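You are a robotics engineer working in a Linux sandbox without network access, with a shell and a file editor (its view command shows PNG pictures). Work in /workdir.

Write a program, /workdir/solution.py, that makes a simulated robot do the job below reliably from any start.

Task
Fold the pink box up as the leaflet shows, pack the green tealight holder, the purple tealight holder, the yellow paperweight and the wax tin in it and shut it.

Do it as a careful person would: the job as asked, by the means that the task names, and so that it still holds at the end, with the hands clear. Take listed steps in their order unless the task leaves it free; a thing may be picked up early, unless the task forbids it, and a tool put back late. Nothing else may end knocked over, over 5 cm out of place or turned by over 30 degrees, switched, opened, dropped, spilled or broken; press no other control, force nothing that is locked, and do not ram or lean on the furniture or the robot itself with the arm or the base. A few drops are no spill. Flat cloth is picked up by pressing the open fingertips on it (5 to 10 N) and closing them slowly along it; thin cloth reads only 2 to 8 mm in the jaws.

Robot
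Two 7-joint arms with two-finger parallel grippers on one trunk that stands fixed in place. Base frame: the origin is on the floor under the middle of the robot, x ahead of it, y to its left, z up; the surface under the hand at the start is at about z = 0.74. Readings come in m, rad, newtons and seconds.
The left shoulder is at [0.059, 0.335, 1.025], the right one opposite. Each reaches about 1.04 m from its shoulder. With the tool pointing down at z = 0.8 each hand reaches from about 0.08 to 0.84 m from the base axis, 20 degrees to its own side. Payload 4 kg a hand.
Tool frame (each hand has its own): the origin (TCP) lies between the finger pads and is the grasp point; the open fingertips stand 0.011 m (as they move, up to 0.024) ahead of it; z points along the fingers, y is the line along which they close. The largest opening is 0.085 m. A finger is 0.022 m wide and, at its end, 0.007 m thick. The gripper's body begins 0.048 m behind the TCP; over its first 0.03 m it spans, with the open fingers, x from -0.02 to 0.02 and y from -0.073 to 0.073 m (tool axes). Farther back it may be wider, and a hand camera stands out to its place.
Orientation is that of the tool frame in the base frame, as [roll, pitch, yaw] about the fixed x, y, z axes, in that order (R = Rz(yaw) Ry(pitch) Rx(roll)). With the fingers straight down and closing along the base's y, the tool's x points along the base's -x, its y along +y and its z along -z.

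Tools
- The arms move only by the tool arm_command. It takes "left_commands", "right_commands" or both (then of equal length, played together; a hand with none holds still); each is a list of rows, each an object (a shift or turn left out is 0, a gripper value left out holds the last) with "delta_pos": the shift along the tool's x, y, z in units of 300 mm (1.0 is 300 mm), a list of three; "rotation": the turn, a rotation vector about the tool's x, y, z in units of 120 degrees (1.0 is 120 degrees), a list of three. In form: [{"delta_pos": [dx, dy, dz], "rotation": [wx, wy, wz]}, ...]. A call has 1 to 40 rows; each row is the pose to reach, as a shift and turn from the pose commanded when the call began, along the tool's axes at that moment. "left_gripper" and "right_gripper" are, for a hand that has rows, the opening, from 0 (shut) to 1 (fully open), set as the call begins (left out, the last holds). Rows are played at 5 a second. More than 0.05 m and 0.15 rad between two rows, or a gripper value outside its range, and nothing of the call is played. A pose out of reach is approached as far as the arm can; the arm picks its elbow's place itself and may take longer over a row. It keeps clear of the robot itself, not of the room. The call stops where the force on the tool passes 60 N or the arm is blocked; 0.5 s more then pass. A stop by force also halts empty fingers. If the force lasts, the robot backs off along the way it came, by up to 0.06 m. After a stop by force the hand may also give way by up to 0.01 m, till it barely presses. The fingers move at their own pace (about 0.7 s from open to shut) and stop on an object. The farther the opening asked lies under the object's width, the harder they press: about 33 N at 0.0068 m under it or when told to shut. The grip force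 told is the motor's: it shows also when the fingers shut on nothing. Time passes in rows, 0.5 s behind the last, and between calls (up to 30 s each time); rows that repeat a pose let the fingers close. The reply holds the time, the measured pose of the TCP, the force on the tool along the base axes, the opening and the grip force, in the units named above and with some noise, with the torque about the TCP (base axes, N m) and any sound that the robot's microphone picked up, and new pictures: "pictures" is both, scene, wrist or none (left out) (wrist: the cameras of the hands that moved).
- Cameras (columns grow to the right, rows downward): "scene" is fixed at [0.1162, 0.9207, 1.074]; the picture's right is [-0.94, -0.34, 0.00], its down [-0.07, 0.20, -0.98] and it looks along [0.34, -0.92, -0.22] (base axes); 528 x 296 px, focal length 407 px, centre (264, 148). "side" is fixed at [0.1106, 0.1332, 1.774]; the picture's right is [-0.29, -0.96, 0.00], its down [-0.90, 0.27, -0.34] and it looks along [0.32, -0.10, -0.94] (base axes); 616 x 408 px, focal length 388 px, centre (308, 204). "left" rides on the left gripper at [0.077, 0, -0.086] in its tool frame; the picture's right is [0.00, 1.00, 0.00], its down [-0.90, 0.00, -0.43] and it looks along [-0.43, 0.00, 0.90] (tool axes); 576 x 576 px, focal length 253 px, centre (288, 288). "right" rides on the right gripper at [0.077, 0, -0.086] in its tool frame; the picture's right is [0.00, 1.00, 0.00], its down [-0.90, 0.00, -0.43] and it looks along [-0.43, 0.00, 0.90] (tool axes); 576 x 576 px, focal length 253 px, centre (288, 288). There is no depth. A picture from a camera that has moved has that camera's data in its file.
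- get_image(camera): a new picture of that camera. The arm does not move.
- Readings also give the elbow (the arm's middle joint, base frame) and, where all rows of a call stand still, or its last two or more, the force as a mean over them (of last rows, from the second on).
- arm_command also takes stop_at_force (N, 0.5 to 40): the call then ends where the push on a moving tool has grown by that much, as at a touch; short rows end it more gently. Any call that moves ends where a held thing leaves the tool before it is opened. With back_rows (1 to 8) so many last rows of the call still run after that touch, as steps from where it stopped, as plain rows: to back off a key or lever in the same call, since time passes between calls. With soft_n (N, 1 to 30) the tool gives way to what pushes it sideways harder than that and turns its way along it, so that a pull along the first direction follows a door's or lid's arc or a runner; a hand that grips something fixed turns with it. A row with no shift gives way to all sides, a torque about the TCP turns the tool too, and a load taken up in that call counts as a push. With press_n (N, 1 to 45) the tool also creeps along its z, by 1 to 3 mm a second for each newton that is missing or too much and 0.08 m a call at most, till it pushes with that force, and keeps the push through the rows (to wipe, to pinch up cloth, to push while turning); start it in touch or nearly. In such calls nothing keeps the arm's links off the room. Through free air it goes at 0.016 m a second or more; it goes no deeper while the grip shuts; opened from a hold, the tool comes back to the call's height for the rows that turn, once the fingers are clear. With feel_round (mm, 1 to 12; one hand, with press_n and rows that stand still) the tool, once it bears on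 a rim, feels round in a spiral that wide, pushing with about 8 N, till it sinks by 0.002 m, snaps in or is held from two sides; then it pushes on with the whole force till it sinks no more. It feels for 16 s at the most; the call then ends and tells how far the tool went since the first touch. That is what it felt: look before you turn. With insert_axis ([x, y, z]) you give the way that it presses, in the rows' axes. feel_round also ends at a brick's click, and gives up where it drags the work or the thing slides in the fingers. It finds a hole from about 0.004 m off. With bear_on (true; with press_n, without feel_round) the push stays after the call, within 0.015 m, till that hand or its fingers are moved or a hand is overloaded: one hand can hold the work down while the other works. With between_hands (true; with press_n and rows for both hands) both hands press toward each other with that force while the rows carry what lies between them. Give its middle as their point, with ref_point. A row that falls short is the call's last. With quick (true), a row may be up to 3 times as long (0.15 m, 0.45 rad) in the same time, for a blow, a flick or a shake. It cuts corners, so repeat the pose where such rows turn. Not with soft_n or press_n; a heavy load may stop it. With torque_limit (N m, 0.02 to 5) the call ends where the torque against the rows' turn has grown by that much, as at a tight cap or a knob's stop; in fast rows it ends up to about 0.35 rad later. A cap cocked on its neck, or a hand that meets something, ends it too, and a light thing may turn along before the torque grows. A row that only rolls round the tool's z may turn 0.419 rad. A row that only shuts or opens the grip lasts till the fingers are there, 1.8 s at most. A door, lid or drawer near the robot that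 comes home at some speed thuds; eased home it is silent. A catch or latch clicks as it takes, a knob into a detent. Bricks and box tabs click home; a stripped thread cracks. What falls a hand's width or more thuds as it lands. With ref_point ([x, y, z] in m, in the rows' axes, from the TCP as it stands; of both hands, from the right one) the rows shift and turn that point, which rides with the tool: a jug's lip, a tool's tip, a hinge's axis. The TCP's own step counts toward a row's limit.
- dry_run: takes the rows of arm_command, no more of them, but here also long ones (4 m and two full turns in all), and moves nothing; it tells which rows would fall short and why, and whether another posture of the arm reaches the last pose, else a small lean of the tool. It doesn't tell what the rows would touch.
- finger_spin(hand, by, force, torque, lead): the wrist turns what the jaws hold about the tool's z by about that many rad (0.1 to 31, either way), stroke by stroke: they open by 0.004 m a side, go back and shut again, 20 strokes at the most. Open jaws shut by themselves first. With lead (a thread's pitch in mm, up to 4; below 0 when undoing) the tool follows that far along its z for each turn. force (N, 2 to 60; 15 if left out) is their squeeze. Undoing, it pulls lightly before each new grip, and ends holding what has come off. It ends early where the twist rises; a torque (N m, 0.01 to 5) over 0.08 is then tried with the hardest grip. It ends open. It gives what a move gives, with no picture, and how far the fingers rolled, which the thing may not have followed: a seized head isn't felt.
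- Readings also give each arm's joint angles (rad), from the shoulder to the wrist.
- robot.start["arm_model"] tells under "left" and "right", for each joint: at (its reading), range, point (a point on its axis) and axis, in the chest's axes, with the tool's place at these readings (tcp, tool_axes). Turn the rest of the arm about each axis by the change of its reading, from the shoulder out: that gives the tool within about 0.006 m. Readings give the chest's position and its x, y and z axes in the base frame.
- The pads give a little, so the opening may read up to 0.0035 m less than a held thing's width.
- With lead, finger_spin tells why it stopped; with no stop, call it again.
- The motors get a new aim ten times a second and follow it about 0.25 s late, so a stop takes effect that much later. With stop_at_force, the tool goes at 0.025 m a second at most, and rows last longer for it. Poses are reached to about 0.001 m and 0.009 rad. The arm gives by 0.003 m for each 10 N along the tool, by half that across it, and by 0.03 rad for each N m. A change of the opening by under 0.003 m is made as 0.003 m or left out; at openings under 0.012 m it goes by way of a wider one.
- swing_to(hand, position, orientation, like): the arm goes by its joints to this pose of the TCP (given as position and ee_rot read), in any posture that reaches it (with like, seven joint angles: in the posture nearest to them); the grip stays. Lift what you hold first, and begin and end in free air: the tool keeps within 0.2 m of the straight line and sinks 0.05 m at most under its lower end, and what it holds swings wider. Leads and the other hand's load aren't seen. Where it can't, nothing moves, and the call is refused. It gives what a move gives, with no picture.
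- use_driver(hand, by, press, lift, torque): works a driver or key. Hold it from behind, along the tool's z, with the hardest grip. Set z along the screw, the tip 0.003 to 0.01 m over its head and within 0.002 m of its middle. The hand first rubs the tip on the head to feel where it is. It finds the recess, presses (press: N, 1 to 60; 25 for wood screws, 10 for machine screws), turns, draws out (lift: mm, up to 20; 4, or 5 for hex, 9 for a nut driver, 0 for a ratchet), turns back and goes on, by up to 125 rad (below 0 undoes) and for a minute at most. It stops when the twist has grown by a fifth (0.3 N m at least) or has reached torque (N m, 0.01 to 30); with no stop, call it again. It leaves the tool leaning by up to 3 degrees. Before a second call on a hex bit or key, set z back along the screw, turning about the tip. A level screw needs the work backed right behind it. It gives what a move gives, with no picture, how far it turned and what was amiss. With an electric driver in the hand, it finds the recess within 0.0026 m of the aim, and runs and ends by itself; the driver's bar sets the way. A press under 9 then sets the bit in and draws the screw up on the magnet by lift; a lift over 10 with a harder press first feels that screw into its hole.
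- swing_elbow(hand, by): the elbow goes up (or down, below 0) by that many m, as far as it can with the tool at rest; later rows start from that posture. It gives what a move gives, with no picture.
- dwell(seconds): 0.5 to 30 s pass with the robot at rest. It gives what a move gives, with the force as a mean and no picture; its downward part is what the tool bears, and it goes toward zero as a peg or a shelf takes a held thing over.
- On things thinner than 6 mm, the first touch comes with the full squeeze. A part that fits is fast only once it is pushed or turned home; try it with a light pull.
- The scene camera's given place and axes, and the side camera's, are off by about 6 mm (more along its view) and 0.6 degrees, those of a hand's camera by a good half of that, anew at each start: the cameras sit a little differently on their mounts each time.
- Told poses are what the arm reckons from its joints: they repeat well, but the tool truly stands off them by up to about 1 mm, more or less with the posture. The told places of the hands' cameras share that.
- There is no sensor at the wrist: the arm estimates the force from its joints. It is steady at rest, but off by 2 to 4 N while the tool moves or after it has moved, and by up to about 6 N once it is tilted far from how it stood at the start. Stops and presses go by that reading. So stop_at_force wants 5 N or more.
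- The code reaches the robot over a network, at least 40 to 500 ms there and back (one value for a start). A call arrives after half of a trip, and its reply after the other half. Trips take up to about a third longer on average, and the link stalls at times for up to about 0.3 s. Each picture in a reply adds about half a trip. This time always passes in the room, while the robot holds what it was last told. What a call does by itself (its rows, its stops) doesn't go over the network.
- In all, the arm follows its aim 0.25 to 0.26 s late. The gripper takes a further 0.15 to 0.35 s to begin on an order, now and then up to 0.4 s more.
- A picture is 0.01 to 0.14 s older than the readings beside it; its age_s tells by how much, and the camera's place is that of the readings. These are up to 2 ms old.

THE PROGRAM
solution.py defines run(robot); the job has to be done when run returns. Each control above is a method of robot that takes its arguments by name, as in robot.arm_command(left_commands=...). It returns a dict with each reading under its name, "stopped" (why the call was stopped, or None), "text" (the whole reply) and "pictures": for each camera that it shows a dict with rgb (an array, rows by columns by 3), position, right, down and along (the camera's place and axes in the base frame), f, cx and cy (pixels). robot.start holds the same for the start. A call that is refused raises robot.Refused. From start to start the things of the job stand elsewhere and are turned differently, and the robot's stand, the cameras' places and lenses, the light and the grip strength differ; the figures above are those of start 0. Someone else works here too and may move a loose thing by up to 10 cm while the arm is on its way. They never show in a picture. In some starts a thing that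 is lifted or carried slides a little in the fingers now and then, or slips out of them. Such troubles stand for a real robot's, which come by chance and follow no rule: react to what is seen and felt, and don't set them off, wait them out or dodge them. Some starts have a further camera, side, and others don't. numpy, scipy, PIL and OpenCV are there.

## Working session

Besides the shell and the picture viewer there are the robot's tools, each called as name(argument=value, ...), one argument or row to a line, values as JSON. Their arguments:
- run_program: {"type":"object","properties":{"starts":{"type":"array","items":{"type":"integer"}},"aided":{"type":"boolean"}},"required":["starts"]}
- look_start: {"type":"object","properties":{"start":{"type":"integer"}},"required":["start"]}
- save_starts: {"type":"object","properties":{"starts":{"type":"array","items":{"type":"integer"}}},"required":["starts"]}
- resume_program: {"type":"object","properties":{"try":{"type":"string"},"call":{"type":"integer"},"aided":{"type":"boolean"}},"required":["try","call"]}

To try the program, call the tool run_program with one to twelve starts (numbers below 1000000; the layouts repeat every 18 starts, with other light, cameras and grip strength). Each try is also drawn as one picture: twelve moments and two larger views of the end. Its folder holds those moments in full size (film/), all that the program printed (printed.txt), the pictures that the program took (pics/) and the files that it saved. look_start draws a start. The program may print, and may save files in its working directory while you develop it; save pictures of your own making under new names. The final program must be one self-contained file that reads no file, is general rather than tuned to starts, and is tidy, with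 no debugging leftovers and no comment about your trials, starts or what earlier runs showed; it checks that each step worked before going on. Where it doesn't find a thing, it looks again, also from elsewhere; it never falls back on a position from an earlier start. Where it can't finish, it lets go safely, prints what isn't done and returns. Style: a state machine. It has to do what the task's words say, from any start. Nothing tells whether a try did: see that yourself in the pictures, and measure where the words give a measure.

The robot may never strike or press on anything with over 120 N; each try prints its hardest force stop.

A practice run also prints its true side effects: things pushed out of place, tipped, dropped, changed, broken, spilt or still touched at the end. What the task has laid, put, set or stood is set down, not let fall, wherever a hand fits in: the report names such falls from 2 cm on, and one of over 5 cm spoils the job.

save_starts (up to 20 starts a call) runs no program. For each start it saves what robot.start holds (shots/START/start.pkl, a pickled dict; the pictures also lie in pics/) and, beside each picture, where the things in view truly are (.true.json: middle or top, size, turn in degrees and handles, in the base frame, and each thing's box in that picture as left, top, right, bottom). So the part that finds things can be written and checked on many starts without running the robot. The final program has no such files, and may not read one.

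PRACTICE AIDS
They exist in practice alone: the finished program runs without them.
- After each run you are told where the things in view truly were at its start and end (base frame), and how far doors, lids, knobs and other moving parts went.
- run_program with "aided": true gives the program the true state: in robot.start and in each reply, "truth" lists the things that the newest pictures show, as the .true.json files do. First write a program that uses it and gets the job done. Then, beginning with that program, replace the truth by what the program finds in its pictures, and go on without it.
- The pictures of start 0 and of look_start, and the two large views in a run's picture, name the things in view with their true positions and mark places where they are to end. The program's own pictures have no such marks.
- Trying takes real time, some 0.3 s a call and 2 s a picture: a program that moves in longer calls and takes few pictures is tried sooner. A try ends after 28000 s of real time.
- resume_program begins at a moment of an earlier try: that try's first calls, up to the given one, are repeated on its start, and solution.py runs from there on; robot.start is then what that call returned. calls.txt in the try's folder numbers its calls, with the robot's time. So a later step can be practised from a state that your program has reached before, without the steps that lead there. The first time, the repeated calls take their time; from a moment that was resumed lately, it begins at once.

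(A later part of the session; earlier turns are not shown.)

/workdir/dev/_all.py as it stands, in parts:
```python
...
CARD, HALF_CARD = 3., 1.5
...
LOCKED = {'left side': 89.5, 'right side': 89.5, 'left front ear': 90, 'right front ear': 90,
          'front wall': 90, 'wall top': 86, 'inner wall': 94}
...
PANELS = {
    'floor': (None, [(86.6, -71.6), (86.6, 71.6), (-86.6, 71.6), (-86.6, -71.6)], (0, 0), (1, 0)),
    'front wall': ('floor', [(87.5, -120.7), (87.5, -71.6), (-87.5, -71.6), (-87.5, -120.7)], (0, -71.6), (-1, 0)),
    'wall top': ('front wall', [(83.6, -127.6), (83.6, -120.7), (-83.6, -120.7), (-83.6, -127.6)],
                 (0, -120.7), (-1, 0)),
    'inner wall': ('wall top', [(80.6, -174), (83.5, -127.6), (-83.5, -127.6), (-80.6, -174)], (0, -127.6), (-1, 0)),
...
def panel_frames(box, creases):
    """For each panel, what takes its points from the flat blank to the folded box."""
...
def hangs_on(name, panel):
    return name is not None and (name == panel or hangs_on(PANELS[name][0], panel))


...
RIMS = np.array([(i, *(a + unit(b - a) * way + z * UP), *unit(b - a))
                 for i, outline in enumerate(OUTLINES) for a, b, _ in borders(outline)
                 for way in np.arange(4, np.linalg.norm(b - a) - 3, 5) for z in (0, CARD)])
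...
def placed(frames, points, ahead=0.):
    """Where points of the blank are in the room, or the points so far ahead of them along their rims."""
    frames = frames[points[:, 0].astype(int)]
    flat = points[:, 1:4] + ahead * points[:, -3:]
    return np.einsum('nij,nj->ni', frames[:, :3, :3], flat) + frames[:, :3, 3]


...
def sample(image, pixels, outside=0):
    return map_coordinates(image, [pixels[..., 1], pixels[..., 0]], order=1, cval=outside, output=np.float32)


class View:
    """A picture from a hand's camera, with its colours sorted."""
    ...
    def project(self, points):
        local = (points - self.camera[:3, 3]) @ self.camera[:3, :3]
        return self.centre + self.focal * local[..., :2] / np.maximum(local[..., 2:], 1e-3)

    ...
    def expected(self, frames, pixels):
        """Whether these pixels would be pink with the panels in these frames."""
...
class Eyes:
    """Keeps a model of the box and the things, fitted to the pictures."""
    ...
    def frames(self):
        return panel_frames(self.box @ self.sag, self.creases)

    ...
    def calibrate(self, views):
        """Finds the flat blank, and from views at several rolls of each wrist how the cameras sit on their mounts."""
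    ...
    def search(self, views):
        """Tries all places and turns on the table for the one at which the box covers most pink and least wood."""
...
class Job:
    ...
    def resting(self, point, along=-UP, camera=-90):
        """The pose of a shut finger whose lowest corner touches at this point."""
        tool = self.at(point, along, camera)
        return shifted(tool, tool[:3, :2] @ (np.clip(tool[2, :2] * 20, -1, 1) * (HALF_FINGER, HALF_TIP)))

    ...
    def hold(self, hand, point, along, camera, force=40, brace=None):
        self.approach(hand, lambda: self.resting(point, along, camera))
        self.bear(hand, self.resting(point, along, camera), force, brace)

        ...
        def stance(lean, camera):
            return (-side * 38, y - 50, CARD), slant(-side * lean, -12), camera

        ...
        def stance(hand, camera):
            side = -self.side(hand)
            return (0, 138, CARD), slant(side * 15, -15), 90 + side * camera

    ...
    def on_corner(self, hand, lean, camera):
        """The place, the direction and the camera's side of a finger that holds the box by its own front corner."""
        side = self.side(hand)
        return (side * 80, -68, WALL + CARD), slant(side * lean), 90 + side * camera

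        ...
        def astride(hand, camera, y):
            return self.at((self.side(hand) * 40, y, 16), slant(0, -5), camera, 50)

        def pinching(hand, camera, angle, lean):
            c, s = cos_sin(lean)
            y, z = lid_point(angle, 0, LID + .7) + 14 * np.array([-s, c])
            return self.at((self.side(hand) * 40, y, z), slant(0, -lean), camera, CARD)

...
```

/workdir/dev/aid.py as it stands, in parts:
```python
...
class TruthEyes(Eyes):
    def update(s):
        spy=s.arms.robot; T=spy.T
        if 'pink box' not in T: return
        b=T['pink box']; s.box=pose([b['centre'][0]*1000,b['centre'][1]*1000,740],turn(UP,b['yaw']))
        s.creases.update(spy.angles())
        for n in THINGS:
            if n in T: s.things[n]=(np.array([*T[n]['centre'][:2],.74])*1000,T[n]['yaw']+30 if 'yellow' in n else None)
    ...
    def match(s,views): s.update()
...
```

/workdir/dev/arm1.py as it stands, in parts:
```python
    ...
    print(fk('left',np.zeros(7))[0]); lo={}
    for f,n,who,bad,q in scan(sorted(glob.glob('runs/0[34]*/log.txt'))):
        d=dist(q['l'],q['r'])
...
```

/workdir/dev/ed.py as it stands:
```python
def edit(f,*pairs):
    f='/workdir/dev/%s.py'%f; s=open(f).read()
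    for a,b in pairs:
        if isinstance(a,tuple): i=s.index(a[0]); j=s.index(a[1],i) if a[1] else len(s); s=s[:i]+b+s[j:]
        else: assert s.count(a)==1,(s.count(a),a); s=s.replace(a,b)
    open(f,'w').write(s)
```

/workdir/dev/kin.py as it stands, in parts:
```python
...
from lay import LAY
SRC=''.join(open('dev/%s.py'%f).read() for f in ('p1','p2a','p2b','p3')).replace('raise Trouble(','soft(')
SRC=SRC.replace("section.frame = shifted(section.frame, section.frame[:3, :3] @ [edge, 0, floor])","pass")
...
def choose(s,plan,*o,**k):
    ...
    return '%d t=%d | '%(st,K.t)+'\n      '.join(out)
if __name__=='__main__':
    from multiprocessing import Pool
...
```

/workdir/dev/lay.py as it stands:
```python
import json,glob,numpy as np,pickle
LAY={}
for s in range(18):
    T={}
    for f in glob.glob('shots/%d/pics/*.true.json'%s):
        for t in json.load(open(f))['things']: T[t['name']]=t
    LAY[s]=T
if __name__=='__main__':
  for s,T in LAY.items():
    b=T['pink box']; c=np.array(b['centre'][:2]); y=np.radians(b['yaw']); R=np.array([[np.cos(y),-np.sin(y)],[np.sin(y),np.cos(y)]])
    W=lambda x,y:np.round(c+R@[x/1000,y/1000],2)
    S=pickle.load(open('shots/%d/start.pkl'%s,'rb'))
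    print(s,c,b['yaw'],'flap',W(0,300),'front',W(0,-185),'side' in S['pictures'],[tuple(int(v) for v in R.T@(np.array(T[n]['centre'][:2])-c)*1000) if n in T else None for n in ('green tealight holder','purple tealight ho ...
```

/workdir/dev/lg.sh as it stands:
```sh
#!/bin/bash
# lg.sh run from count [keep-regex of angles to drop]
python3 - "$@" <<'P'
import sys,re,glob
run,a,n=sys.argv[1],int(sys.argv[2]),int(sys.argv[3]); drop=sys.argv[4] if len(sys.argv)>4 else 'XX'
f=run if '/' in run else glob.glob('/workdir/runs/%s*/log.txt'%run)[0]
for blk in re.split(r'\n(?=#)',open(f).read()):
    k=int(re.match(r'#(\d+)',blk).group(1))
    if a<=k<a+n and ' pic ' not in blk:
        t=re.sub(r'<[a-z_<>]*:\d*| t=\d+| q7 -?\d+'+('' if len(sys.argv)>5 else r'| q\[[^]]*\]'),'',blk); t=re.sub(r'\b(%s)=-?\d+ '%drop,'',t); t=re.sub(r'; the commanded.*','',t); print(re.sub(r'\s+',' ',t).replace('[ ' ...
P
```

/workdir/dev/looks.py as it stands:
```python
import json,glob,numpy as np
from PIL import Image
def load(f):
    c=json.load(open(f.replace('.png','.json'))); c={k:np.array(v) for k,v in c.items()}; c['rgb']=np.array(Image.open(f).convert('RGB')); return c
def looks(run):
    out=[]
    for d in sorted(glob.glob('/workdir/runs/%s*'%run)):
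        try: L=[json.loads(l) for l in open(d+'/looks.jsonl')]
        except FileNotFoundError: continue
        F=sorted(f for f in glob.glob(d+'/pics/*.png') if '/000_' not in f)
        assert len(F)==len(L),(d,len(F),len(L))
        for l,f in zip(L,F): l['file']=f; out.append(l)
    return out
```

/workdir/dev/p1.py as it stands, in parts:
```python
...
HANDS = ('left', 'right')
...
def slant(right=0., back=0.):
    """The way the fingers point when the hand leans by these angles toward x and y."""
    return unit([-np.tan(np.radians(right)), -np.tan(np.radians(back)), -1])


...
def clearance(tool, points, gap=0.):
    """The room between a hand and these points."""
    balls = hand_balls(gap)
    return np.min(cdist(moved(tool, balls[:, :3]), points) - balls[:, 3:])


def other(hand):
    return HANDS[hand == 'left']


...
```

View /tmp/a.png

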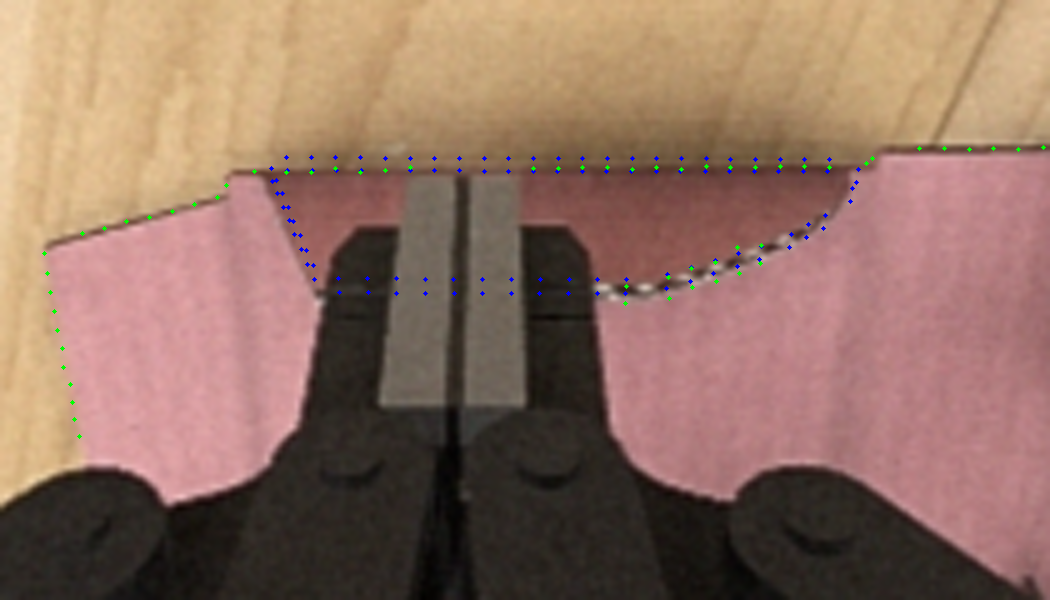

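```bash
cd /workdir; cat > dev/v5.py <<'E'
import sys,re,time; sys.path.insert(0,'dev')
exec(''.join(open('dev/%s.py'%p).read() for p in ('p1','p2a','p2b')))
from looks import *
import glob
def angles(l): return {n[9:].replace('lid ',''):t['now'] for n,t in l['truth'].items() if 'now' in t}
def cases(run):
  for d in sorted(glob.glob('runs/%s*'%run)):
    log=open(d+'/log.txt').read(); m=re.search(r"V calibrate.*?(\{.*\})",log)
    if not m: continue
    M=eval(m.group(1)); L={l['n']:l for l in looks(d[5:]) if d[5:]+'/' in l['file']}
    for blk in re.split(r'\n(?=#)',log):
        if 'V measure' not in blk: continue
        n=int(re.match(r'#(\d+)',blk).group(1)); ls=[L[k] for k in (n-1,n) if k in L]
        if len(ls)==2 and ls[0]['cam']==ls[1]['cam']: ls=ls[1:]
        A=angles(ls[-1]); C=ls[-1]['creases']
        names=[k for k in A if k in C and abs(A[k]-C[k])>11]
        yield d,n,ls,M,A,names
def pixel(E,views,name,most=130):
    rims = RIMS[np.array([hangs_on(panel, name) for panel in PANELS])[RIMS[:, 0].astype(int)]]
    _, _, point, axis = PANELS[name]
    lever = np.max(abs((rims[:, 1:3] - point) @ (axis[1], -axis[0])))
    angles=np.arange(0, most, np.degrees(2.5 / lever)); F=[panel_frames(E.box@E.sag,{**E.creases,name:a}) for a in angles]
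    sc=np.zeros(len(angles))
    for v in views:
        px=np.unique(np.round(np.vstack([v.project(placed(f,rims)) for f in F])),axis=0)
        px=px[sample(v.hidden,px,1)==0]; px=px[::len(px)//1500+1]
        o=sample(v.card,px)
        sc+=[np.sum(abs(v.expected(f,px)-o)) for f in F]
    return angles,sc
if __name__=='__main__':
  for d,n,ls,M,A,names in cases('045'):
    for name in names[:2]:
        E=Eyes(None); E.box=np.array(ls[-1]['box']); E.creases=dict(ls[-1]['creases']); V=[View(l['cam'],load(l['file']),np.array(M[l['cam']])) for l in ls]
        t=time.time(); a,s=pixel(E,V,name); good=a[s<s.min()+8]
        print(d[5:],n,len(V),name,round(A[name]),'pix %.0f [%.0f..%.0f] %d/%d'%(a[s.argmin()],good.min(),good.max(),s.min(),s.max()),'%.1fs'%(time.time()-t))
E
OMP_NUM_THREADS=1 python3 dev/v5.py
```

```text
045_start0 50 1 right side 69 pix 71 [71..71] 28/486 0.2s
045_start0 75 1 left side 69 pix 71 [71..71] 45/502 0.3s
045_start0 93 1 left front ear 87 pix 89 [89..91] 22/128 0.2s
045_start0 102 1 left back ear 87 pix 84 [84..86] 42/131 0.2s
045_start0 119 1 right front ear 86 pix 89 [86..89] 71/156 0.2s
045_start0 128 1 right back ear 89 pix 86 [86..86] 29/128 0.1s
045_start0 149 1 inner wall 26 pix 32 [32..32] 66/359 0.2s
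045_start0 208 1 right wing 89 pix 56 [56..56] 127/727 0.1s
045_start0 220 2 right wing 89 pix 74 [74..74] 62/566 0.1s
045_start1 40 1 left side 70 pix 71 [71..71] 23/495 0.3s
045_start1 64 1 right side 70 pix 71 [71..71] 33/510 0.3s
045_start1 82 1 right front ear 88 pix 89 [86..89] 43/137 0.2s
045_start1 91 1 right back ear 86 pix 89 [86..89] 22/99 0.2s
045_start1 109 1 left front ear 88 pix 89 [89..94] 35/121 0.2s
045_start1 120 1 left back ear 87 pix 86 [86..86] 22/127 0.2s
045_start1 144 1 inner wall 29 pix 35 [32..35] 23/350 0.2s
045_start1 270 1 left wing 90 pix 56 [56..56] 37/682 0.2s
045_start1 294 1 right wing 90 pix 56 [56..127] 29/624 0.2s
045_start1 306 2 right wing 90 pix 74 [74..74] 114/644 0.2s
045_start1 330 1 flap 54 pix 57 [57..57] 53/373 0.1s
045_start1 352 1 lid 21 pix 38 [36..41] 78/752 0.9s
045_start12 40 1 left side 70 pix 71 [71..71] 27/496 0.3s
045_start12 64 1 right side 70 pix 71 [71..71] 29/527 0.3s
045_start12 82 1 right front ear 87 pix 89 [89..89] 52/179 0.2s
045_start12 91 1 right back ear 88 pix 86 [86..89] 37/118 0.2s
045_start12 109 1 left front ear 86 pix 89 [86..89] 23/115 0.2s
045_start12 120 1 left back ear 88 pix 86 [86..86] 27/124 0.2s
045_start12 145 1 inner wall 29 pix 32 [32..32] 27/361 0.2s
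045_start12 214 1 left wing 90 pix 56 [56..56] 35/658 0.2s
045_start12 226 2 left wing 90 pix 56 [56..56] 88/561 0.2s
045_start12 249 1 right wing 89 pix 127 [92..127] 118/637 0.2s
045_start12 273 1 flap 54 pix 57 [53..57] 38/397 0.2s
045_start7 50 1 left side 70 pix 71 [71..74] 34/512 0.3s
045_start7 74 1 right side 70 pix 71 [71..71] 31/513 0.3s
045_start7 92 1 right front ear 88 pix 91 [89..91] 20/112 0.2s
045_start7 103 1 right back ear 89 pix 89 [89..89] 23/123 0.2s
045_start7 120 1 left front ear 87 pix 89 [86..89] 51/139 0.2s
045_start7 129 1 left back ear 87 pix 86 [86..86] 26/127 0.2s
045_start7 150 1 inner wall 25 pix 29 [29..29] 17/364 0.2s
045_start7 219 1 left wing 90 pix 60 [60..60] 56/736 0.2s
045_start7 231 2 left wing 90 pix 71 [71..71] 182/654 0.2s
045_start7 253 1 right wing 90 pix 56 [56..56] 25/667 0.2s
045_start7 265 2 right wing 90 pix 64 [64..64] 59/528 0.2s
```

```bash
cd /workdir; D='Ls|Rs|LF|RF|LB|RB|fw|top|in|Lw|Rw'; dev/lg.sh 045_start1/ 335 18 "$D" 2>/dev/null || dev/lg.sh /workdir/runs/045_start1/log.txt 335 18 "$D"; echo; dev/lg.sh /workdir/runs/045_start12/log.txt 376 24 "$D"
```

```text
#335 circle:379 | r8 [76.4 -68.4 91.7] F[2 0 -1] g0.0 flap=54 [0.366, -0.075, 0.742] -74.0 0
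#337 approach:842 | r1 [76.5 -67.5 91.4] F[1 -1 -1] g0.0 flap=54 [0.366, -0.075, 0.742] -74.0 0
#338 bear:848 | r1 [76.5 -67.8 59.4] F[1 -1 -1] g0.0 flap=54 [0.366, -0.075, 0.742] -74.0 0
#339 bear:852 | r6 [76.9 -67.7 52. ] F[1 1 19] g0.0 flap=54 [0.366, -0.075, 0.742] -74.0 0
#340 swing_to left flap=54 [0.366, -0.076, 0.742] -74.0 0
#341 circle:379 | l9 [-39.7 268.4 90.3] F[-1 1 -1] g50.3 flap=54 [0.366, -0.076, 0.742] -74.0 0
#343 approach:842 | l1 [-40. 268.8 90.2] F[-1 0 1] g50.3 flap=54 [0.366, -0.076, 0.742] -74.0 0
#344 raise_back:1248 | l2 [-39.4 267.7 16.1] F[0 0 2] g50.3 flap=54 [0.366, -0.076, 0.742] -74.0 0
#345 raise_back:1249 | l2 [-40.3 251.4 16.6] F[1 0 3] g50.7 flap=60 [0.365, -0.075, 0.742] -74.0 0
#346 raise_back:1250 | l5 [-39. 252.3 16.3] F[-2 -4 4] g2.9 flap=94 [0.365, -0.075, 0.742] -74.0 0
#347 raise_back:1255 | l40 [-39.9 149.9 177.2] F[-1 0 4] g2.9 lid=36 flap=42 [0.365, -0.075, 0.746] -74.0 3
#348 raise_back:1255 | l5 [-39.7 190.7 150.9] F[-1 0 2] g2.9 lid=27 flap=52 [0.365, -0.075, 0.745] -74.0 3
#349 grip:317 | l4 [-40. 190.2 151.5] F[-1 1 2] g34.0 lid=21 flap=52 [0.366, -0.075, 0.742] -74.0 0
#350 raise_back:1257 | l2 [-40.5 172.8 219.5] F[-1 1 1] g34.0 lid=21 flap=52 [0.366, -0.075, 0.742] -74.0 0
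#351 lift:321 | l1 [-39.8 172.4 219.7] F[0 0 1] g34.0 lid=21 flap=52 [0.366, -0.075, 0.742] -74.0 0

#376 circle:379 | l10 [-69.8 -68. 91.2] F[0 0 1] g0.0 bw=28 flap=55 [0.515, -0.089, 0.741] -41.0 0
#378 approach:842 | l1 [-69.6 -67.7 91.3] F[0 0 1] g0.0 bw=28 flap=55 [0.515, -0.089, 0.741] -41.0 0
#379 bear:848 | l1 [-69.3 -68.2 61.3] F[0 -1 1] g0.0 bw=28 flap=55 [0.515, -0.089, 0.741] -41.0 0
#380 bear:852 | l7 [-69.7 -67.8 55. ] F[4 -1 21] g0.0 bw=28 flap=55 [0.515, -0.089, 0.742] -41.0 0
#381 swing_to right bw=28 flap=55 [0.515, -0.089, 0.742] -41.0 0
#382 circle:379 | r17 [13.3 216.2 152. ] F[0 2 0] g62.0 bw=28 flap=55 [0.515, -0.089, 0.741] -41.0 0
#383 arrive:388 | r3 [12.1 216.2 154.5] F[1 2 -1] g62.0 bw=28 flap=55 [0.515, -0.089, 0.741] -41.0 0
#385 approach:842 | r1 [12.5 216.7 154.5] F[1 1 0] g62.0 bw=28 flap=55 [0.515, -0.089, 0.741] -41.0 0
#386 follow:1393 | r3 [12.9 216.8 67.9] F[-1 1 1] g62.0 bw=25 flap=63 [0.515, -0.089, 0.741] -41.0 0
#387 shut_lid:1403 | r27 [12.2 45.4 171.5] F[1 3 -1] g62.0 bw=25 lid=8 flap=55 [0.514, -0.09, 0.742] -41.0 0
#388 follow:1393 | r8 [13.3 -17.7 154.5] F[4 7 2] g62.8 bw=25 lid=28 flap=55 [0.514, -0.093, 0.742] -43.0 0
#389 let_go:866 | l3 [-68.3 -68. 61.9] F[1 0 0] g0.0 bw=25 lid=28 flap=55 [0.514, -0.093, 0.741] -43.0 0
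#390 go_behind:1422 | l2 [-98.2 -73. 91.6] F[1 0 1] g0.0 bw=25 lid=28 flap=55 [0.514, -0.093, 0.741] -43.0 0
#391 circle:379 | l11 [-206.9 170.3 191.1] F[0 1 0] g0.0 bw=90 lid=27 flap=55 [0.513, -0.094, 0.741] -43.0 0
#392 swing_to left bw=90 lid=27 flap=55 [0.512, -0.095, 0.741] -43.0 0
#393 circle:379 | l5 [-140.3 104.2 60.2] F[0 1 1] g70.0 bw=90 lid=26 flap=55 [0.511, -0.096, 0.741] -43.0 0
#394 go_behind:1424 | l5 [-0.7 104.3 39.5] F[1 3 -1] g70.0 bw=90 lid=26 flap=55 [0.511, -0.096, 0.741] -43.0 0
#395 go_behind:1426 | l3 [-0.5 82.3 40.4] F[1 1 -1] g70.0 bw=90 lid=26 flap=55 [0.511, -0.096, 0.741] -43.0 0
#396 follow:1393 | r7 [12.2 -65.6 100.9] F[0 3 2] g62.0 bw=90 lid=62 flap=54 [0.511, -0.096, 0.741] -43.0 0
#397 follow:1393 | r4 [12.1 -40. 89.9] F[1 -1 3] g62.5 bw=84 lid=70 flap=68 [0.513, -0.094, 0.741] -43.0 0
#398 follow:1393 | r7 [13.2 -20.5 78.2] F[2 -4 2] g62.8 bw=85 lid=71 flap=111 [0.514, -0.092, 0.741] -42.0 0
#399 follow:1393 | r9 [12.4 -27.4 64.8] F[0 2 6] g64.0 bw=86 lid=79 flap=106 [0.514, -0.092, 0.741] -42.0 0
```

```bash
cd /workdir; D='LF|RF|LB|RB|Lw|Rw|XX'; dev/lg.sh /workdir/runs/045_start1/log.txt 143 26 "$D"; echo; dev/lg.sh /workdir/runs/045_start12/log.txt 146 12 "$D"
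```

```text
#143 lift:321 | l2 [-0.1 -176.4 109.5] F[-3 0 1] g0.0 Ls=70 Rs=70 top=1 in=29 [0.381, -0.088, 0.741] -72.0 0
#145 lock_front:1100 | l5 [-66.2 -68.3 63.3] F[-1 -1 2] g0.0 Ls=70 Rs=70 top=1 in=29 [0.381, -0.088, 0.741] -72.0 0
#146 lock_front:1101 | l6 [-43.8 -69.2 46.7] F[1 0 8] g0.0 Ls=92 Rs=70 top=1 in=29 [0.381, -0.088, 0.741] -72.0 0
#147 let_go:866 | r4 [1.6 21. 8.4] F[0 -1 -2] g0.0 Ls=92 Rs=70 top=1 in=29 [0.38, -0.088, 0.741] -72.0 0
#148 lift:321 | r3 [1.1 20.6 99.6] F[1 1 -1] g0.0 Ls=92 Rs=70 top=1 in=29 [0.38, -0.088, 0.741] -72.0 0
#149 lock_front:1105 | r3 [17.8 69.9 60.8] F[-1 0 0] g85.1 Ls=92 Rs=44 top=1 in=29 [0.38, -0.087, 0.741] -72.0 0
#150 lock_front:1106 | r7 [-2. 71.3 40.1] F[-3 1 9] g88.0 Ls=92 Rs=66 top=1 in=29 [0.38, -0.087, 0.741] -72.0 0
#151 lift:321 | l1 [-46.5 -68.6 81.4] F[-3 0 2] g0.0 Ls=92 Rs=66 in=29 [0.38, -0.087, 0.741] -72.0 0
#152 circle:379 | l5 [-31.6 -190.9 87.4] F[-1 0 3] g0.0 Ls=92 Rs=66 in=29 [0.38, -0.088, 0.741] -72.0 0
#153 lock_front:1110 | l2 [-32.4 -190.5 7.5] F[-3 -1 2] g0.0 Ls=92 Rs=66 in=29 [0.38, -0.088, 0.741] -72.0 0
#154 lock_front:1111 | l34 [-31.9 -31.7 29.5] F[0 0 3] g0.0 Ls=70 Rs=66 fw=18 top=1 in=29 [0.463, -0.064, 0.742] -76.0 0
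#155 let_go:866 | r2 [0.5 69.1 39. ] F[0 0 -1] g85.1 Ls=70 Rs=66 fw=18 top=1 in=29 [0.463, -0.064, 0.742] -76.0 0
#156 lift:321 | r2 [0.5 69.7 100.6] F[0 1 -2] g85.1 Ls=70 Rs=66 fw=18 top=1 in=29 [0.463, -0.064, 0.742] -76.0 0
#157 circle:379 | r12 [264. -44.1 203.3] F[-1 2 0] g85.1 Ls=70 Rs=66 fw=18 top=1 in=29 [0.463, -0.064, 0.742] -76.0 0
#158 swing_to right Ls=70 Rs=66 fw=18 top=1 in=29 [0.463, -0.064, 0.742] -76.0 0
#159 circle:379 | r8 [55.4 -52.6 89.6] F[0 0 -1] g61.9 Ls=70 Rs=66 fw=18 top=1 in=29 [0.463, -0.064, 0.742] -76.0 0
#160 seat_tabs:1122 | r4 [55.9 -52.3 9.5] F[0 0 1] g62.3 Ls=70 Rs=66 fw=9 top=1 in=29 [0.464, -0.063, 0.742] -75.0 0
#161 seat_tabs:1124 | r4 [56.1 -54.2 9.9] F[0 1 0] g44.8 Ls=70 Rs=66 fw=8 top=4 in=39 [0.464, -0.065, 0.742] -76.0 1
#162 seat_tabs:1124 | r4 [56.2 -60. 10.3] F[1 0 0] g30.8 Ls=70 Rs=66 fw=7 top=6 in=44 bw=-1 [0.463, -0.067, 0.742] -77.0 1
#163 seat_tabs:1124 | r4 [55.8 -64.1 10.7] F[0 2 1] g17.3 Ls=70 Rs=66 fw=6 top=8 in=56 bw=-1 [0.454, -0.068, 0.742] -76.0 1
#164 seat_tabs:1126 | l6 [-31.6 -64.6 70.8] F[-1 -1 1] g0.0 Ls=70 Rs=66 fw=6 top=8 in=56 bw=-1 [0.454, -0.068, 0.742] -76.0 1
#165 seat_tabs:1128 | r8 [55.9 -66.3 11. ] F[1 1 2] g7.6 Ls=70 Rs=66 fw=5 top=11 in=67 bw=-1 [0.442, -0.066, 0.742] -74.0 1
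#166 seat_tabs:1133 | r1 [55.9 -66.4 11. ] F[1 1 2] g7.6 Ls=70 Rs=66 fw=5 top=11 in=67 bw=-1 [0.442, -0.066, 0.742] -74.0 1
#167 bear:848 | l1 [-31.7 -65.3 62. ] F[-1 1 2] g0.0 Ls=70 Rs=66 fw=5 top=10 in=67 bw=-1 [0.441, -0.066, 0.742] -74.0 1
#168 bear:852 | l9 [-32.9 -65.9 47.5] F[6 1 28] g0.0 Ls=70 Rs=66 fw=3 top=2 in=80 bw=-1 [0.441, -0.065, 0.746] -74.0 3 == 5 TROUBLE the left hand finds no hold at the expected height

#146 lock_front:1100 | r5 [66.1 -69. 63.6] F[0 1 0] g0.0 Ls=70 Rs=70 in=29 [0.562, -0.034, 0.741] -42.0 0
#147 lock_front:1101 | r6 [43.5 -68. 46.9] F[-2 1 6] g0.0 Ls=70 Rs=92 in=29 [0.562, -0.035, 0.741] -42.0 0
#148 let_go:866 | l6 [1. 20. 9.5] F[0 1 0] g0.0 Ls=70 Rs=92 in=29 [0.563, -0.036, 0.742] -42.0 0
#149 lift:321 | l3 [1.6 20.4 100.4] F[2 2 0] g0.0 Ls=70 Rs=92 in=29 [0.563, -0.036, 0.742] -42.0 0
#150 lock_front:1105 | l3 [-17.5 70.7 62.3] F[1 1 2] g84.8 Ls=66 Rs=92 in=29 [0.563, -0.036, 0.742] -42.0 0
#151 lock_front:1106 | l7 [3.1 70. 43.1] F[2 2 8] g87.5 Ls=91 Rs=92 in=29 [0.563, -0.036, 0.741] -42.0 0
#152 lift:321 | r1 [47. -69.7 81.8] F[-1 2 0] g0.0 Ls=92 Rs=92 in=29 [0.563, -0.036, 0.741] -42.0 0
#153 circle:379 | r5 [32. -191.2 88.2] F[0 0 1] g0.0 Ls=92 Rs=92 in=29 [0.563, -0.036, 0.741] -42.0 0
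#154 lock_front:1110 | r2 [32.6 -191.9 7.3] F[1 1 1] g0.0 Ls=92 Rs=92 in=29 [0.563, -0.036, 0.741] -42.0 0
#155 lock_front:1111 | r34 [32.3 -29.2 34.1] F[0 3 6] g0.0 Ls=92 Rs=92 fw=86 top=16 in=122 [0.569, -0.03, 0.741] -41.0 0
#156 let_go:866 | l2 [2. 71.1 47.3] F[0 2 0] g84.8 Ls=90 Rs=90 fw=85 top=13 in=121 [0.569, -0.031, 0.741] -41.0 0 ! stopped in row 2 (left hand): the held thing left the tool
#157 let_go:866 | l1 [2.1 71. 47.1] F[0 3 4] g85.3 Ls=90 Rs=90 fw=85 top=13 in=121 [0.569, -0.031, 0.741] -41.0 0
```

```bash
cd /workdir; ls dev dev/bak*; grep -n -A22 "def raise_back" dev/bak7/p3.py | head -40; grep -h -B1 -A1 "raise_back" runs/037_start7/log.txt | head -24 | cut -c1-200; cat dev/kin.py
```

```text
dev:
_all.py
a.png
aid.py
arm1.py
arm2.py
b.png
bak8
col.py
comp.py
e1.py
e2.py
e3.py
e4.py
e5.py
e6.py
ed.py
film0.pkl
film1.pkl
film10.pkl
film11.pkl
film12.pkl
film13.pkl
film14.pkl
film15.pkl
film16.pkl
film17.pkl
film2.pkl
film3.pkl
film4.pkl
film5.pkl
film7.pkl
fit0.py
fit1.py
kin.py
lay.py
lg.sh
lib0.py
loc.py
loc0.log
loc1.log
loc10.log
loc11.log
loc12.log
loc13.log
loc14.log
loc15.log
loc16.log
loc17.log
loc2.log
loc3.log
loc4.log
loc5.log
loc6.log
loc7.log
looks.py
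m.py
mk.sh
out_a.txt
out_b.txt
p1.py
p2a.py
p2b.py
p3.py
p4.py
rect.py
side0.png
side1.png
sim.py
so.sh
steps.py
t1.py
t2.py
t3.py
t4.py
t5.py
t6.py
th.py
v1.py
v2.py
v3.py
v4.py
v5.py

dev/bak8:
aid.py
p1.py
p2a.py
p2b.py
p3.py
p4.py
#26 pic right Ls=89 Rs=89 LF=90 RF=90 LB=82 RB=85 fw=89 top=83 in=96 flap=55 Lw=89 Rw=90 [0.393, 0.045, 0.742] -104.0 0
#27 t=460 approach:473<hold:489<raise_back:776 | r1 [ 39.6 -19.7  92.6] F[ 1 -1  2] g0.0 q7 157
      Ls=89 Rs=89 LF=90 RF=90 LB=82 RB=85 fw=89 top=83 in=96 flap=55 Lw=89 Rw=90 [0.393, 0.045, 0.742] -104.0 0
#28 t=462 bear:479<hold:490<raise_back:776 | r2 [ 40.  -19.7  14. ] F[ 1 -1  1] g0.0 q7 147
      Ls=89 Rs=89 LF=90 RF=90 LB=82 RB=85 fw=89 top=83 in=96 flap=55 Lw=89 Rw=90 [0.393, 0.045, 0.742] -104.0 0
#29 t=464 bear:483<hold:490<raise_back:776 | r9 [ 40.1 -19.5   6.9] F[-2  1 42] g0.0 q7 158
      Ls=89 Rs=89 LF=90 RF=90 LB=82 RB=85 fw=89 top=83 in=96 flap=55 Lw=89 Rw=90 [0.393, 0.045, 0.741] -104.0 0
#30 t=470 travel:315<approach:470<raise_back:781 | l25 [-30.5 269.1  88.5] F[0 0 0] g50.0 q7 66
      Ls=89 Rs=89 LF=90 RF=90 LB=82 RB=85 fw=89 top=83 in=96 flap=55 Lw=89 Rw=90 [0.393, 0.045, 0.741] -104.0 0
#31 pic left Ls=89 Rs=89 LF=90 RF=90 LB=82 RB=85 fw=89 top=83 in=96 flap=55 Lw=89 Rw=90 [0.393, 0.045, 0.741] -104.0 0
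#32 t=471 approach:473<raise_back:781<dev_run:1019 | l1 [-30.5 269.   88.3] F[0 1 0] g50.0 q7 66
      Ls=89 Rs=89 LF=90 RF=90 LB=82 RB=85 fw=89 top=83 in=96 flap=55 Lw=89 Rw=90 [0.393, 0.045, 0.741] -104.0 0
#33 t=472 raise_back:782<dev_run:1019<run:1027 | l2 [-30.1 269.4  14. ] F[0 1 0] g50.0 q7 65
      Ls=89 Rs=89 LF=90 RF=90 LB=82 RB=85 fw=89 top=83 in=96 flap=55 Lw=89 Rw=90 [0.393, 0.045, 0.741] -104.0 0
#34 t=474 raise_back:783<dev_run:1019<run:1027 | l2 [-30.3 252.   15.5] F[0 3 0] g50.3 q7 63
      Ls=89 Rs=89 LF=90 RF=90 LB=82 RB=85 fw=89 top=83 in=96 flap=60 Lw=89 Rw=90 [0.393, 0.045, 0.741] -104.0 0
#35 t=475 raise_back:784<dev_run:1019<run:1027 | l5 [-30.6 252.8  15.3] F[-2 -2  3] g3.1 q7 64
      Ls=89 Rs=89 LF=90 RF=90 LB=82 RB=85 fw=89 top=83 in=96 flap=94 Lw=89 Rw=90 [0.393, 0.045, 0.741] -104.0 0
#36 t=484 raise_back:789<dev_run:1019<run:1027 | l40 [-29.6 150.5 176. ] F[ 2  0 -2] g3.1 q7 49
      Ls=89 Rs=89 LF=90 RF=90 LB=82 RB=88 fw=89 top=83 in=96 bw=59 lid=5 flap=48 Lw=89 Rw=90 [0.393, 0.044, 0.741] -104.0 0
#37 t=486 raise_back:789<dev_run:1019<run:1027 | l5 [-29.8 191.1 149.6] F[ 2  0 -1] g3.1 q7 57
      Ls=89 Rs=89 LF=90 RF=90 LB=82 RB=88 fw=89 top=83 in=96 bw=59 lid=3 flap=56 Lw=89 Rw=90 [0.393, 0.044, 0.741] -104.0 0
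#38 t=488 grip:258<raise_back:790<dev_run:1019 | l4 [-30.3 191.1 150.4] F[ 1  0 -1] g34.0 q7 57
      Ls=89 Rs=89 LF=90 RF=90 LB=82 RB=88 fw=89 top=83 in=96 bw=59 lid=1 flap=56 Lw=89 Rw=90 [0.393, 0.044, 0.741] -104.0 0
"""kinematics only: reach, joint limits and arm-arm distances over the layouts"""
import sys,os,pickle,time,re; sys.path.insert(0,'dev')
import numpy as np,cv2
from scipy.spatial.transform import Rotation as Rot
from scipy.spatial.distance import cdist
from lay import LAY
SRC=''.join(open('dev/%s.py'%f).read() for f in ('p1','p2a','p2b','p3')).replace('raise Trouble(','soft(')
SRC=SRC.replace("section.frame = shifted(section.frame, section.frame[:3, :3] @ [edge, 0, floor])","pass")
SRC=SRC.replace('        return 25 - np.linalg.norm(np.minimum','        self.parts=np.round(margins).astype(int).tolist()\n        return 25 - np.linalg.norm(np.minimum')
SRC=SRC.replace('if floor < -2.8:','if floor < -9:')
P={}; exec(compile(SRC,'all','exec'),P); HANDS=P['HANDS']
def soft(t):
    if re.search('does not get|reach|stopped|where the finger',t): K.bad(t,-1)
P['soft']=soft
P['Arms'].compliance=lambda s,h: np.eye(3)*.05
P['Arms'].push=lambda s,h: np.ones(3)*9
_ch=P['Arms'].choose
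def choose(s,plan,*o,**k):
    c=_ch(s,plan,*o,**k); m=s.margin(*plan(*c))
    if m<float(os.environ.get('M',-99)): K.worst['choice%s%s'%(c,list(s.elbows.values()))]=(round(m)-1000,' '.join('%d.%s=%d'%(i//9,('reach roll plo phi '*2+'apart').upper().split()[i%9] if i%9<4 else ('reach roll plo phi '*2+'apart').split()[i%9],v) for i,v in enumerate(s.parts) if v<20))
    if 0:
        keep=s.elbows
        for h in HANDS:
            c2=_ch(s,plan,[h],*o[1:],**k); m2=s.margin(*plan(*c2)); print(K.st,c2,s.elbows,round(m2),s.parts)
        s.elbows=keep
    return c
P['Arms'].choose=choose
def fk(M,q):
    R=np.eye(3);t=np.zeros(3);Pt=[];A=[]
    for p,a,d in zip(M['P'],M['A'],q-M['q0']):
        Pt.append(R@p+t);A.append(R@a);r=cv2.Rodrigues(a*d)[0];t=R@(p-r@p)+t;R=R@r
    return R@M['tcp']+t,R@np.array(M['tool_axes']).T,np.array(Pt),np.array(A)
def swivel(h,Pt):
    a=Pt[5]-Pt[1]; a/=np.linalg.norm(a); up=np.array([0,0,1])-a*a[2]; up/=np.linalg.norm(up); side=np.cross(up,a)
    e=Pt[3]-Pt[1]; return np.degrees(np.arctan2(e@side,e@up))*(1 if h=='left' else -1)
class Kin:
    Refused=RuntimeError
    def __init__(s,st):
        s.st=st; S=s.S=pickle.load(open('shots/%d/start.pkl'%(st%18),'rb')); s.chest=np.array(S['chest position']); s.M={h:dict(S['arm_model'][h]) for h in HANDS}; s.Q={}; s.cmd={}; s.gap={}; s.worst={}; s.t=0; s.F={}
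        for h,M in s.M.items():
            M['P']=np.array(M['point']); M['A']=np.array(M['axis']); M['A']/=np.linalg.norm(M['A'],axis=1)[:,None]; M['q0']=np.array(M['at']); s.Q[h]=M['q0'].copy(); s.gap[h]=.085
            s.F[h]=fk(M,s.Q[h]); s.cmd[h]=(s.F[h][0]+s.chest,Rot.from_matrix(s.F[h][1]))
        s.start={**S,**s.reply()}
    def bad(s,k,v):
        if v<s.worst.get(k,(1e9,))[0]:
            f=sys._getframe(1); names=[]
            while f:
                if f.f_code.co_filename=='all' and f.f_code.co_name not in('move','<lambda>'): names.append(f.f_code.co_name)
                f=f.f_back
            s.worst[k]=(round(float(v)),'<'.join(names[:2]))
    def ik(s,h,p,R,note=True,like=None):
        M=s.M[h]; q=s.Q[h]; lo,hi=np.array(M['range']).T
        for i in range(10 if like is None else 60):
            t,Rr,Pt,A=s.F[h]=fk(M,q); e=np.r_[p-s.chest-t,.2*cv2.Rodrigues(R@Rr.T)[0].ravel()]
            if np.linalg.norm(e)<3e-4 and like is None: break
            J=np.vstack([np.cross(A,t-Pt).T,.2*A.T]); Ji=J.T@np.linalg.inv(J@J.T+1e-4*np.eye(6)); d=Ji@e
            if like is not None and i<45: n=(like-q)*.4; d=d+n-Ji@(J@n)
            q=np.clip(q+d*min(1,.5/(abs(d).max()+1e-9)),lo,hi)
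        s.Q[h]=q
        if note:
            D=np.degrees(q); s.bad('ik',-np.linalg.norm(e)*1000); s.bad('q7',175-abs(D[6])); s.bad('q6',D[5]); s.bad('q6hi',117-D[5]); s.bad('q4',D[3]); s.bad('q4hi',145-D[3]); s.bad('q5',175-abs(D[4]))
            w=swivel(h,Pt); s.bad('sw',w); s.bad('swhi',-w)
        return np.linalg.norm(e)
    def links(s,h):
        t,R,Pt,_=s.F[h]; L=lambda a,b:np.linspace(a,b,12)
        return np.vstack([L(Pt[1],Pt[3]),L(Pt[3],Pt[5])])*1000,L(Pt[5],t-.12*R[:,2])*1000,P['pose'](t*1000,R)
    def apart(s):
        (a,b,T),(c,d,U)=s.links('left'),s.links('right'); s.bad('arms',min(cdist(a,c).min(),cdist(a,d).min(),cdist(b,c).min()))
        if np.linalg.norm(T[:3,3]-U[:3,3])<400: A,B=(P['hand_balls'](s.gap[h]*1000) for h in HANDS); s.bad('gap',(cdist(P['moved'](T,A[:,:3]),P['moved'](U,B[:,:3]))-A[:,3:]-B[:,3]).min())
    def report(s):
        w,s.worst=s.worst,{}; lim={'ik':-1,'q7':10,'gap':12,'q6':10,'q6hi':4,'q4':12,'q4hi':4,'q5':30,'arms':145,'sw':float(os.environ.get('SW',-90)),'swhi':-float(os.environ.get('SWHI',90))}
        return ' '.join('%s=%d(%s)'%(k,v[0]+1000*k.startswith('choice'),v[1]) for k,v in w.items() if v[0]<lim.get(k,0))
    def arm_command(s,**kw):
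        T={}; text=''
        for h in HANDS:
            p,R=s.cmd[h]; T[h]=[(p+R.apply(np.array(r['delta_pos'])*.3),(R*Rot.from_rotvec(np.array(r['rotation'])*np.radians(120)))) for r in kw.get(h+'_commands',[])]
            if h+'_gripper' in kw: s.gap[h]=max(kw[h+'_gripper']*.0853,0)
        for i in range(max(map(len,T.values()))):
            for h in HANDS:
                if T[h]: s.cmd[h]=T[h][i]; s.ik(h,T[h][i][0],T[h][i][1].as_matrix())
            s.apart(); s.t+=.2
        s.t+=.9
        return s.reply()
    def swing_to(s,hand,position,orientation,like):
        p=np.array(position); R=Rot.from_euler('xyz',orientation); M=s.M[hand]; best=None; like=np.array(like); q0=s.Q[hand]
        for q7 in (0,):
            d=p-s.chest-M['P'][1]; s.Q[hand]=like.copy()
            c=s.ik(hand,p,R.as_matrix(),False,like)*1000+np.linalg.norm(s.Q[hand]-like)
            if best is None or c<best[0]: best=(c,s.Q[hand].copy())
        for k in np.linspace(0,1,12): s.F[hand]=fk(M,q0+(best[1]-q0)*k); s.apart()
        s.Q[hand]=best[1]; s.ik(hand,p,R.as_matrix()); s.cmd[hand]=(p,R); s.t+=4; return s.reply()
    def reply(s):
        r={'t':s.t,'text':'heard: click','stopped':None}
        for h in HANDS:
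            p,R=s.cmd[h]; r.update({h+'_position':p,h+'_ee_rot':R.as_euler('xyz'),h+'_force':np.zeros(3),h+'_opening':s.gap[h],h+'_joint angles':s.Q[h],h+'_elbow':s.F[h][2][3]+s.chest})
        return r
class KinEyes(P['Eyes']):
    def look(s,h): pass
    def match(s,v): pass
    calibrate=search=match
    def track(s,h): pass
    def find(s,v,n,m=0): return True
    def clutter(s,p): return 0
    def free_ahead(s,v): return {12:68,15:108,17:98,1:62,16:92,14:120,4:175,6:60,2:100}.get(K.st%18,150)
    def measure(s,v,n,most=0): s.creases[n]={'side':70,'ear':88,'wing':90,'flap':55,'back wall':30,'inner wall':28,'lid':92}[n if n in('back wall','inner wall') else n.split()[-1]]; return s.creases[n]
P['Eyes']=KinEyes
_pg=P['Job'].plan_grasp
def pg(s,n,g):
    r=_pg(s,n,g)
    if os.environ.get('G'): print(K.st,n[:3],s.in_box(n).round(),r,s.arms.homes)
    return r
P['Job'].plan_grasp=pg
def go(st,first=0,last=99):
    global K
    K=Kin(st); job=P['Job'](K); T=LAY[st%18]; b=T['pink box']; E=job.eyes
    box=P['pose']([b['centre'][0]*1000,b['centre'][1]*1000,740],P['turn'](P['UP'],b['yaw'])); D=np.eye(4)
    if st>=18: r=np.random.default_rng(st); D=box@P['pose']([*r.uniform(-20,20,2),0],P['turn'](P['UP'],r.uniform(-7,7)))@np.linalg.inv(box)
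    E.box=D@box
    for n in P['THINGS']: E.things[n]=(P['moved'](D,np.array([*T[n]['centre'][:2],.74])*1000),T[n]['yaw']+30 if 'yellow' in n else None)
    out=[]
    for k,(title,action) in enumerate(P['STATES']):
        if k>last: break
        b=E.box; action(job); r=K.report()
        if k==6: out.append('drag %.0f'%np.linalg.norm((E.box-b)[:3,3]))
        if title.startswith('pack'): n=title[9:]; E.things[n]=(P['moved'](E.box,[*P['THINGS'][n].slot,0]),None)
        if r and k>=first: out.append('%d:%s'%(k,r))
    return '%d t=%d | '%(st,K.t)+'\n      '.join(out)
if __name__=='__main__':
    from multiprocessing import Pool
    from functools import partial
    with Pool(2) as p:
        for r in p.imap(partial(go,first=int(sys.argv[1]),last=int(sys.argv[2])),list(map(int,sys.argv[3:])) or range(18)): print(r,flush=True)grep: dev/bak7/p3.py: No such file or directory
```

```bash
cd /workdir; cat > /tmp/c.py <<'E'
exec(''.join(open('dev/%s.py'%p).read() for p in ('p1','p2a','p2b','p3')))
J=Job.__new__(Job); J.eyes=E=Eyes(None); E.box=np.eye(4); E.creases.update(LOCKED); E.creases.update({'left back ear':85,'right back ear':85})
P=placed(E.frames(),RIMS); P=P[P[:,2]>20]
for x,y,lean,back in ((50,-20,25,0),(42,-25,20,0),(35,-25,20,0),(35,-20,25,0),(30,-20,25,-8),(45,-20,12,0)):
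    print(x,y,lean,back,[round(clearance(J.resting((x,y,3),slant(lean,back),90+c),P)) for c in (-180,-150,-120,-90,-60,-30,0)])
E
python3 /tmp/c.py
```

```text
50 -20 25 0 [-9, -7, 0, 7, 0, -7, -9]
42 -25 20 0 [-1, 2, 7, 4, 4, 2, -1]
35 -25 20 0 [0, 1, 9, 4, 4, 1, 0]
35 -20 25 0 [-2, -3, 3, 9, 1, -3, -2]
30 -20 25 -8 [-4, -2, 7, 4, -5, -8, -4]
45 -20 12 0 [1, 8, 14, 9, 10, 8, 1]
```

```bash
cd /workdir; cat > /tmp/e.py <<'E'
import sys; sys.path.insert(0,'dev')
from ed import edit
edit('p3',
("""        def plan(hand, camera, holder_camera):
            yield {hand: [astride(hand, camera, 268)] + [pinching(hand, camera, angle, 5 + angle / 3) for angle in (45, 90)],
                   other(hand): [self.resting(*self.on_corner(other(hand), 20, holder_camera))]}

        hand, camera, holder_camera = arms.choose(plan, HANDS, (0, 180), (-180, -150, -120, -90, -30))
        self.hold(other(hand), *self.on_corner(other(hand), 20, holder_camera), 26)
""","""        def stance(hand, camera):
            side = -self.side(hand)
            return (side * 42, -25, CARD), slant(side * 20), 90 + side * camera

        def plan(hand, camera, holder_camera):
            yield {hand: [astride(hand, camera, 268)] + [pinching(hand, camera, angle, 5 + angle / 3) for angle in (45, 90)],
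                   other(hand): [self.resting(*stance(hand, holder_camera))]}

        hand, camera, holder_camera = arms.choose(plan, HANDS, (0, 180), (-120, -90, -150, -60))
        self.hold(other(hand), *stance(hand, holder_camera))
"""))
E
python3 /tmp/e.py; M=12 OMP_NUM_THREADS=1 python3 dev/kin.py 10 10 | cut -c1-200
```

```text
0 t=534 | drag 0
      10:q7=9(raise_back)
1 t=550 | drag 20
      10:choice('right', 0, -120)[25, -15]=3(0.PLO=3) q6=8(let_go<retreat)
2 t=540 | drag 0
      10:choice('right', 0, -120)[5, 5]=1(0.ROLL=1) ik=-13(raise_back) q7=0(raise_back)
3 t=556 | drag 80
      10:choice('left', 180, -120)[25, 45]=6(0.ROLL=6) ik=-25(raise_back) q7=0(raise_back)
4 t=571 | drag 140
      10:choice('left', 180, -120)[25, -15]=5(0.ROLL=5) ik=-11(raise_back) q7=0(raise_back)
5 t=540 | drag 100
      10:choice('right', 0, -120)[45, -15]=3(0.REACH=3)
6 t=536 | drag 0
      10:q6=4(bear<hold)
7 t=551 | drag 50
8 t=552 | drag 115
      10:choice('left', 180, -120)[-15, 45]=9(0.PLO=9)
9 t=545 | drag 75
      10:choice('right', 0, -120)[45, -15]=6(0.REACH=6)
10 t=553 | drag 125
      10:choice('right', 0, -120)[-15, -15]=6(0.ROLL=6)
11 t=551 | drag 90
      10:choice('right', 0, -120)[45, -15]=10(0.PLO=10)
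12 t=566 | drag 60
      10:choice('left', 180, -120)[-15, 25]=-4(0.ROLL=-4) q7=0(raise_back)
13 t=550 | drag 105
      10:choice('left', 180, -120)[-15, 45]=12(0.PLO=12)
14 t=556 | drag 75
15 t=554 | drag 100
      10:choice('left', 180, -120)[-15, 25]=-6(0.ROLL=-6) q7=3(raise_back)
16 t=530 | drag 0
17 t=553 | drag 75
      10:choice('right', 0, -120)[45, 25]=6(0.ROLL=6) ik=-26(raise_back) q7=0(raise_back)
```

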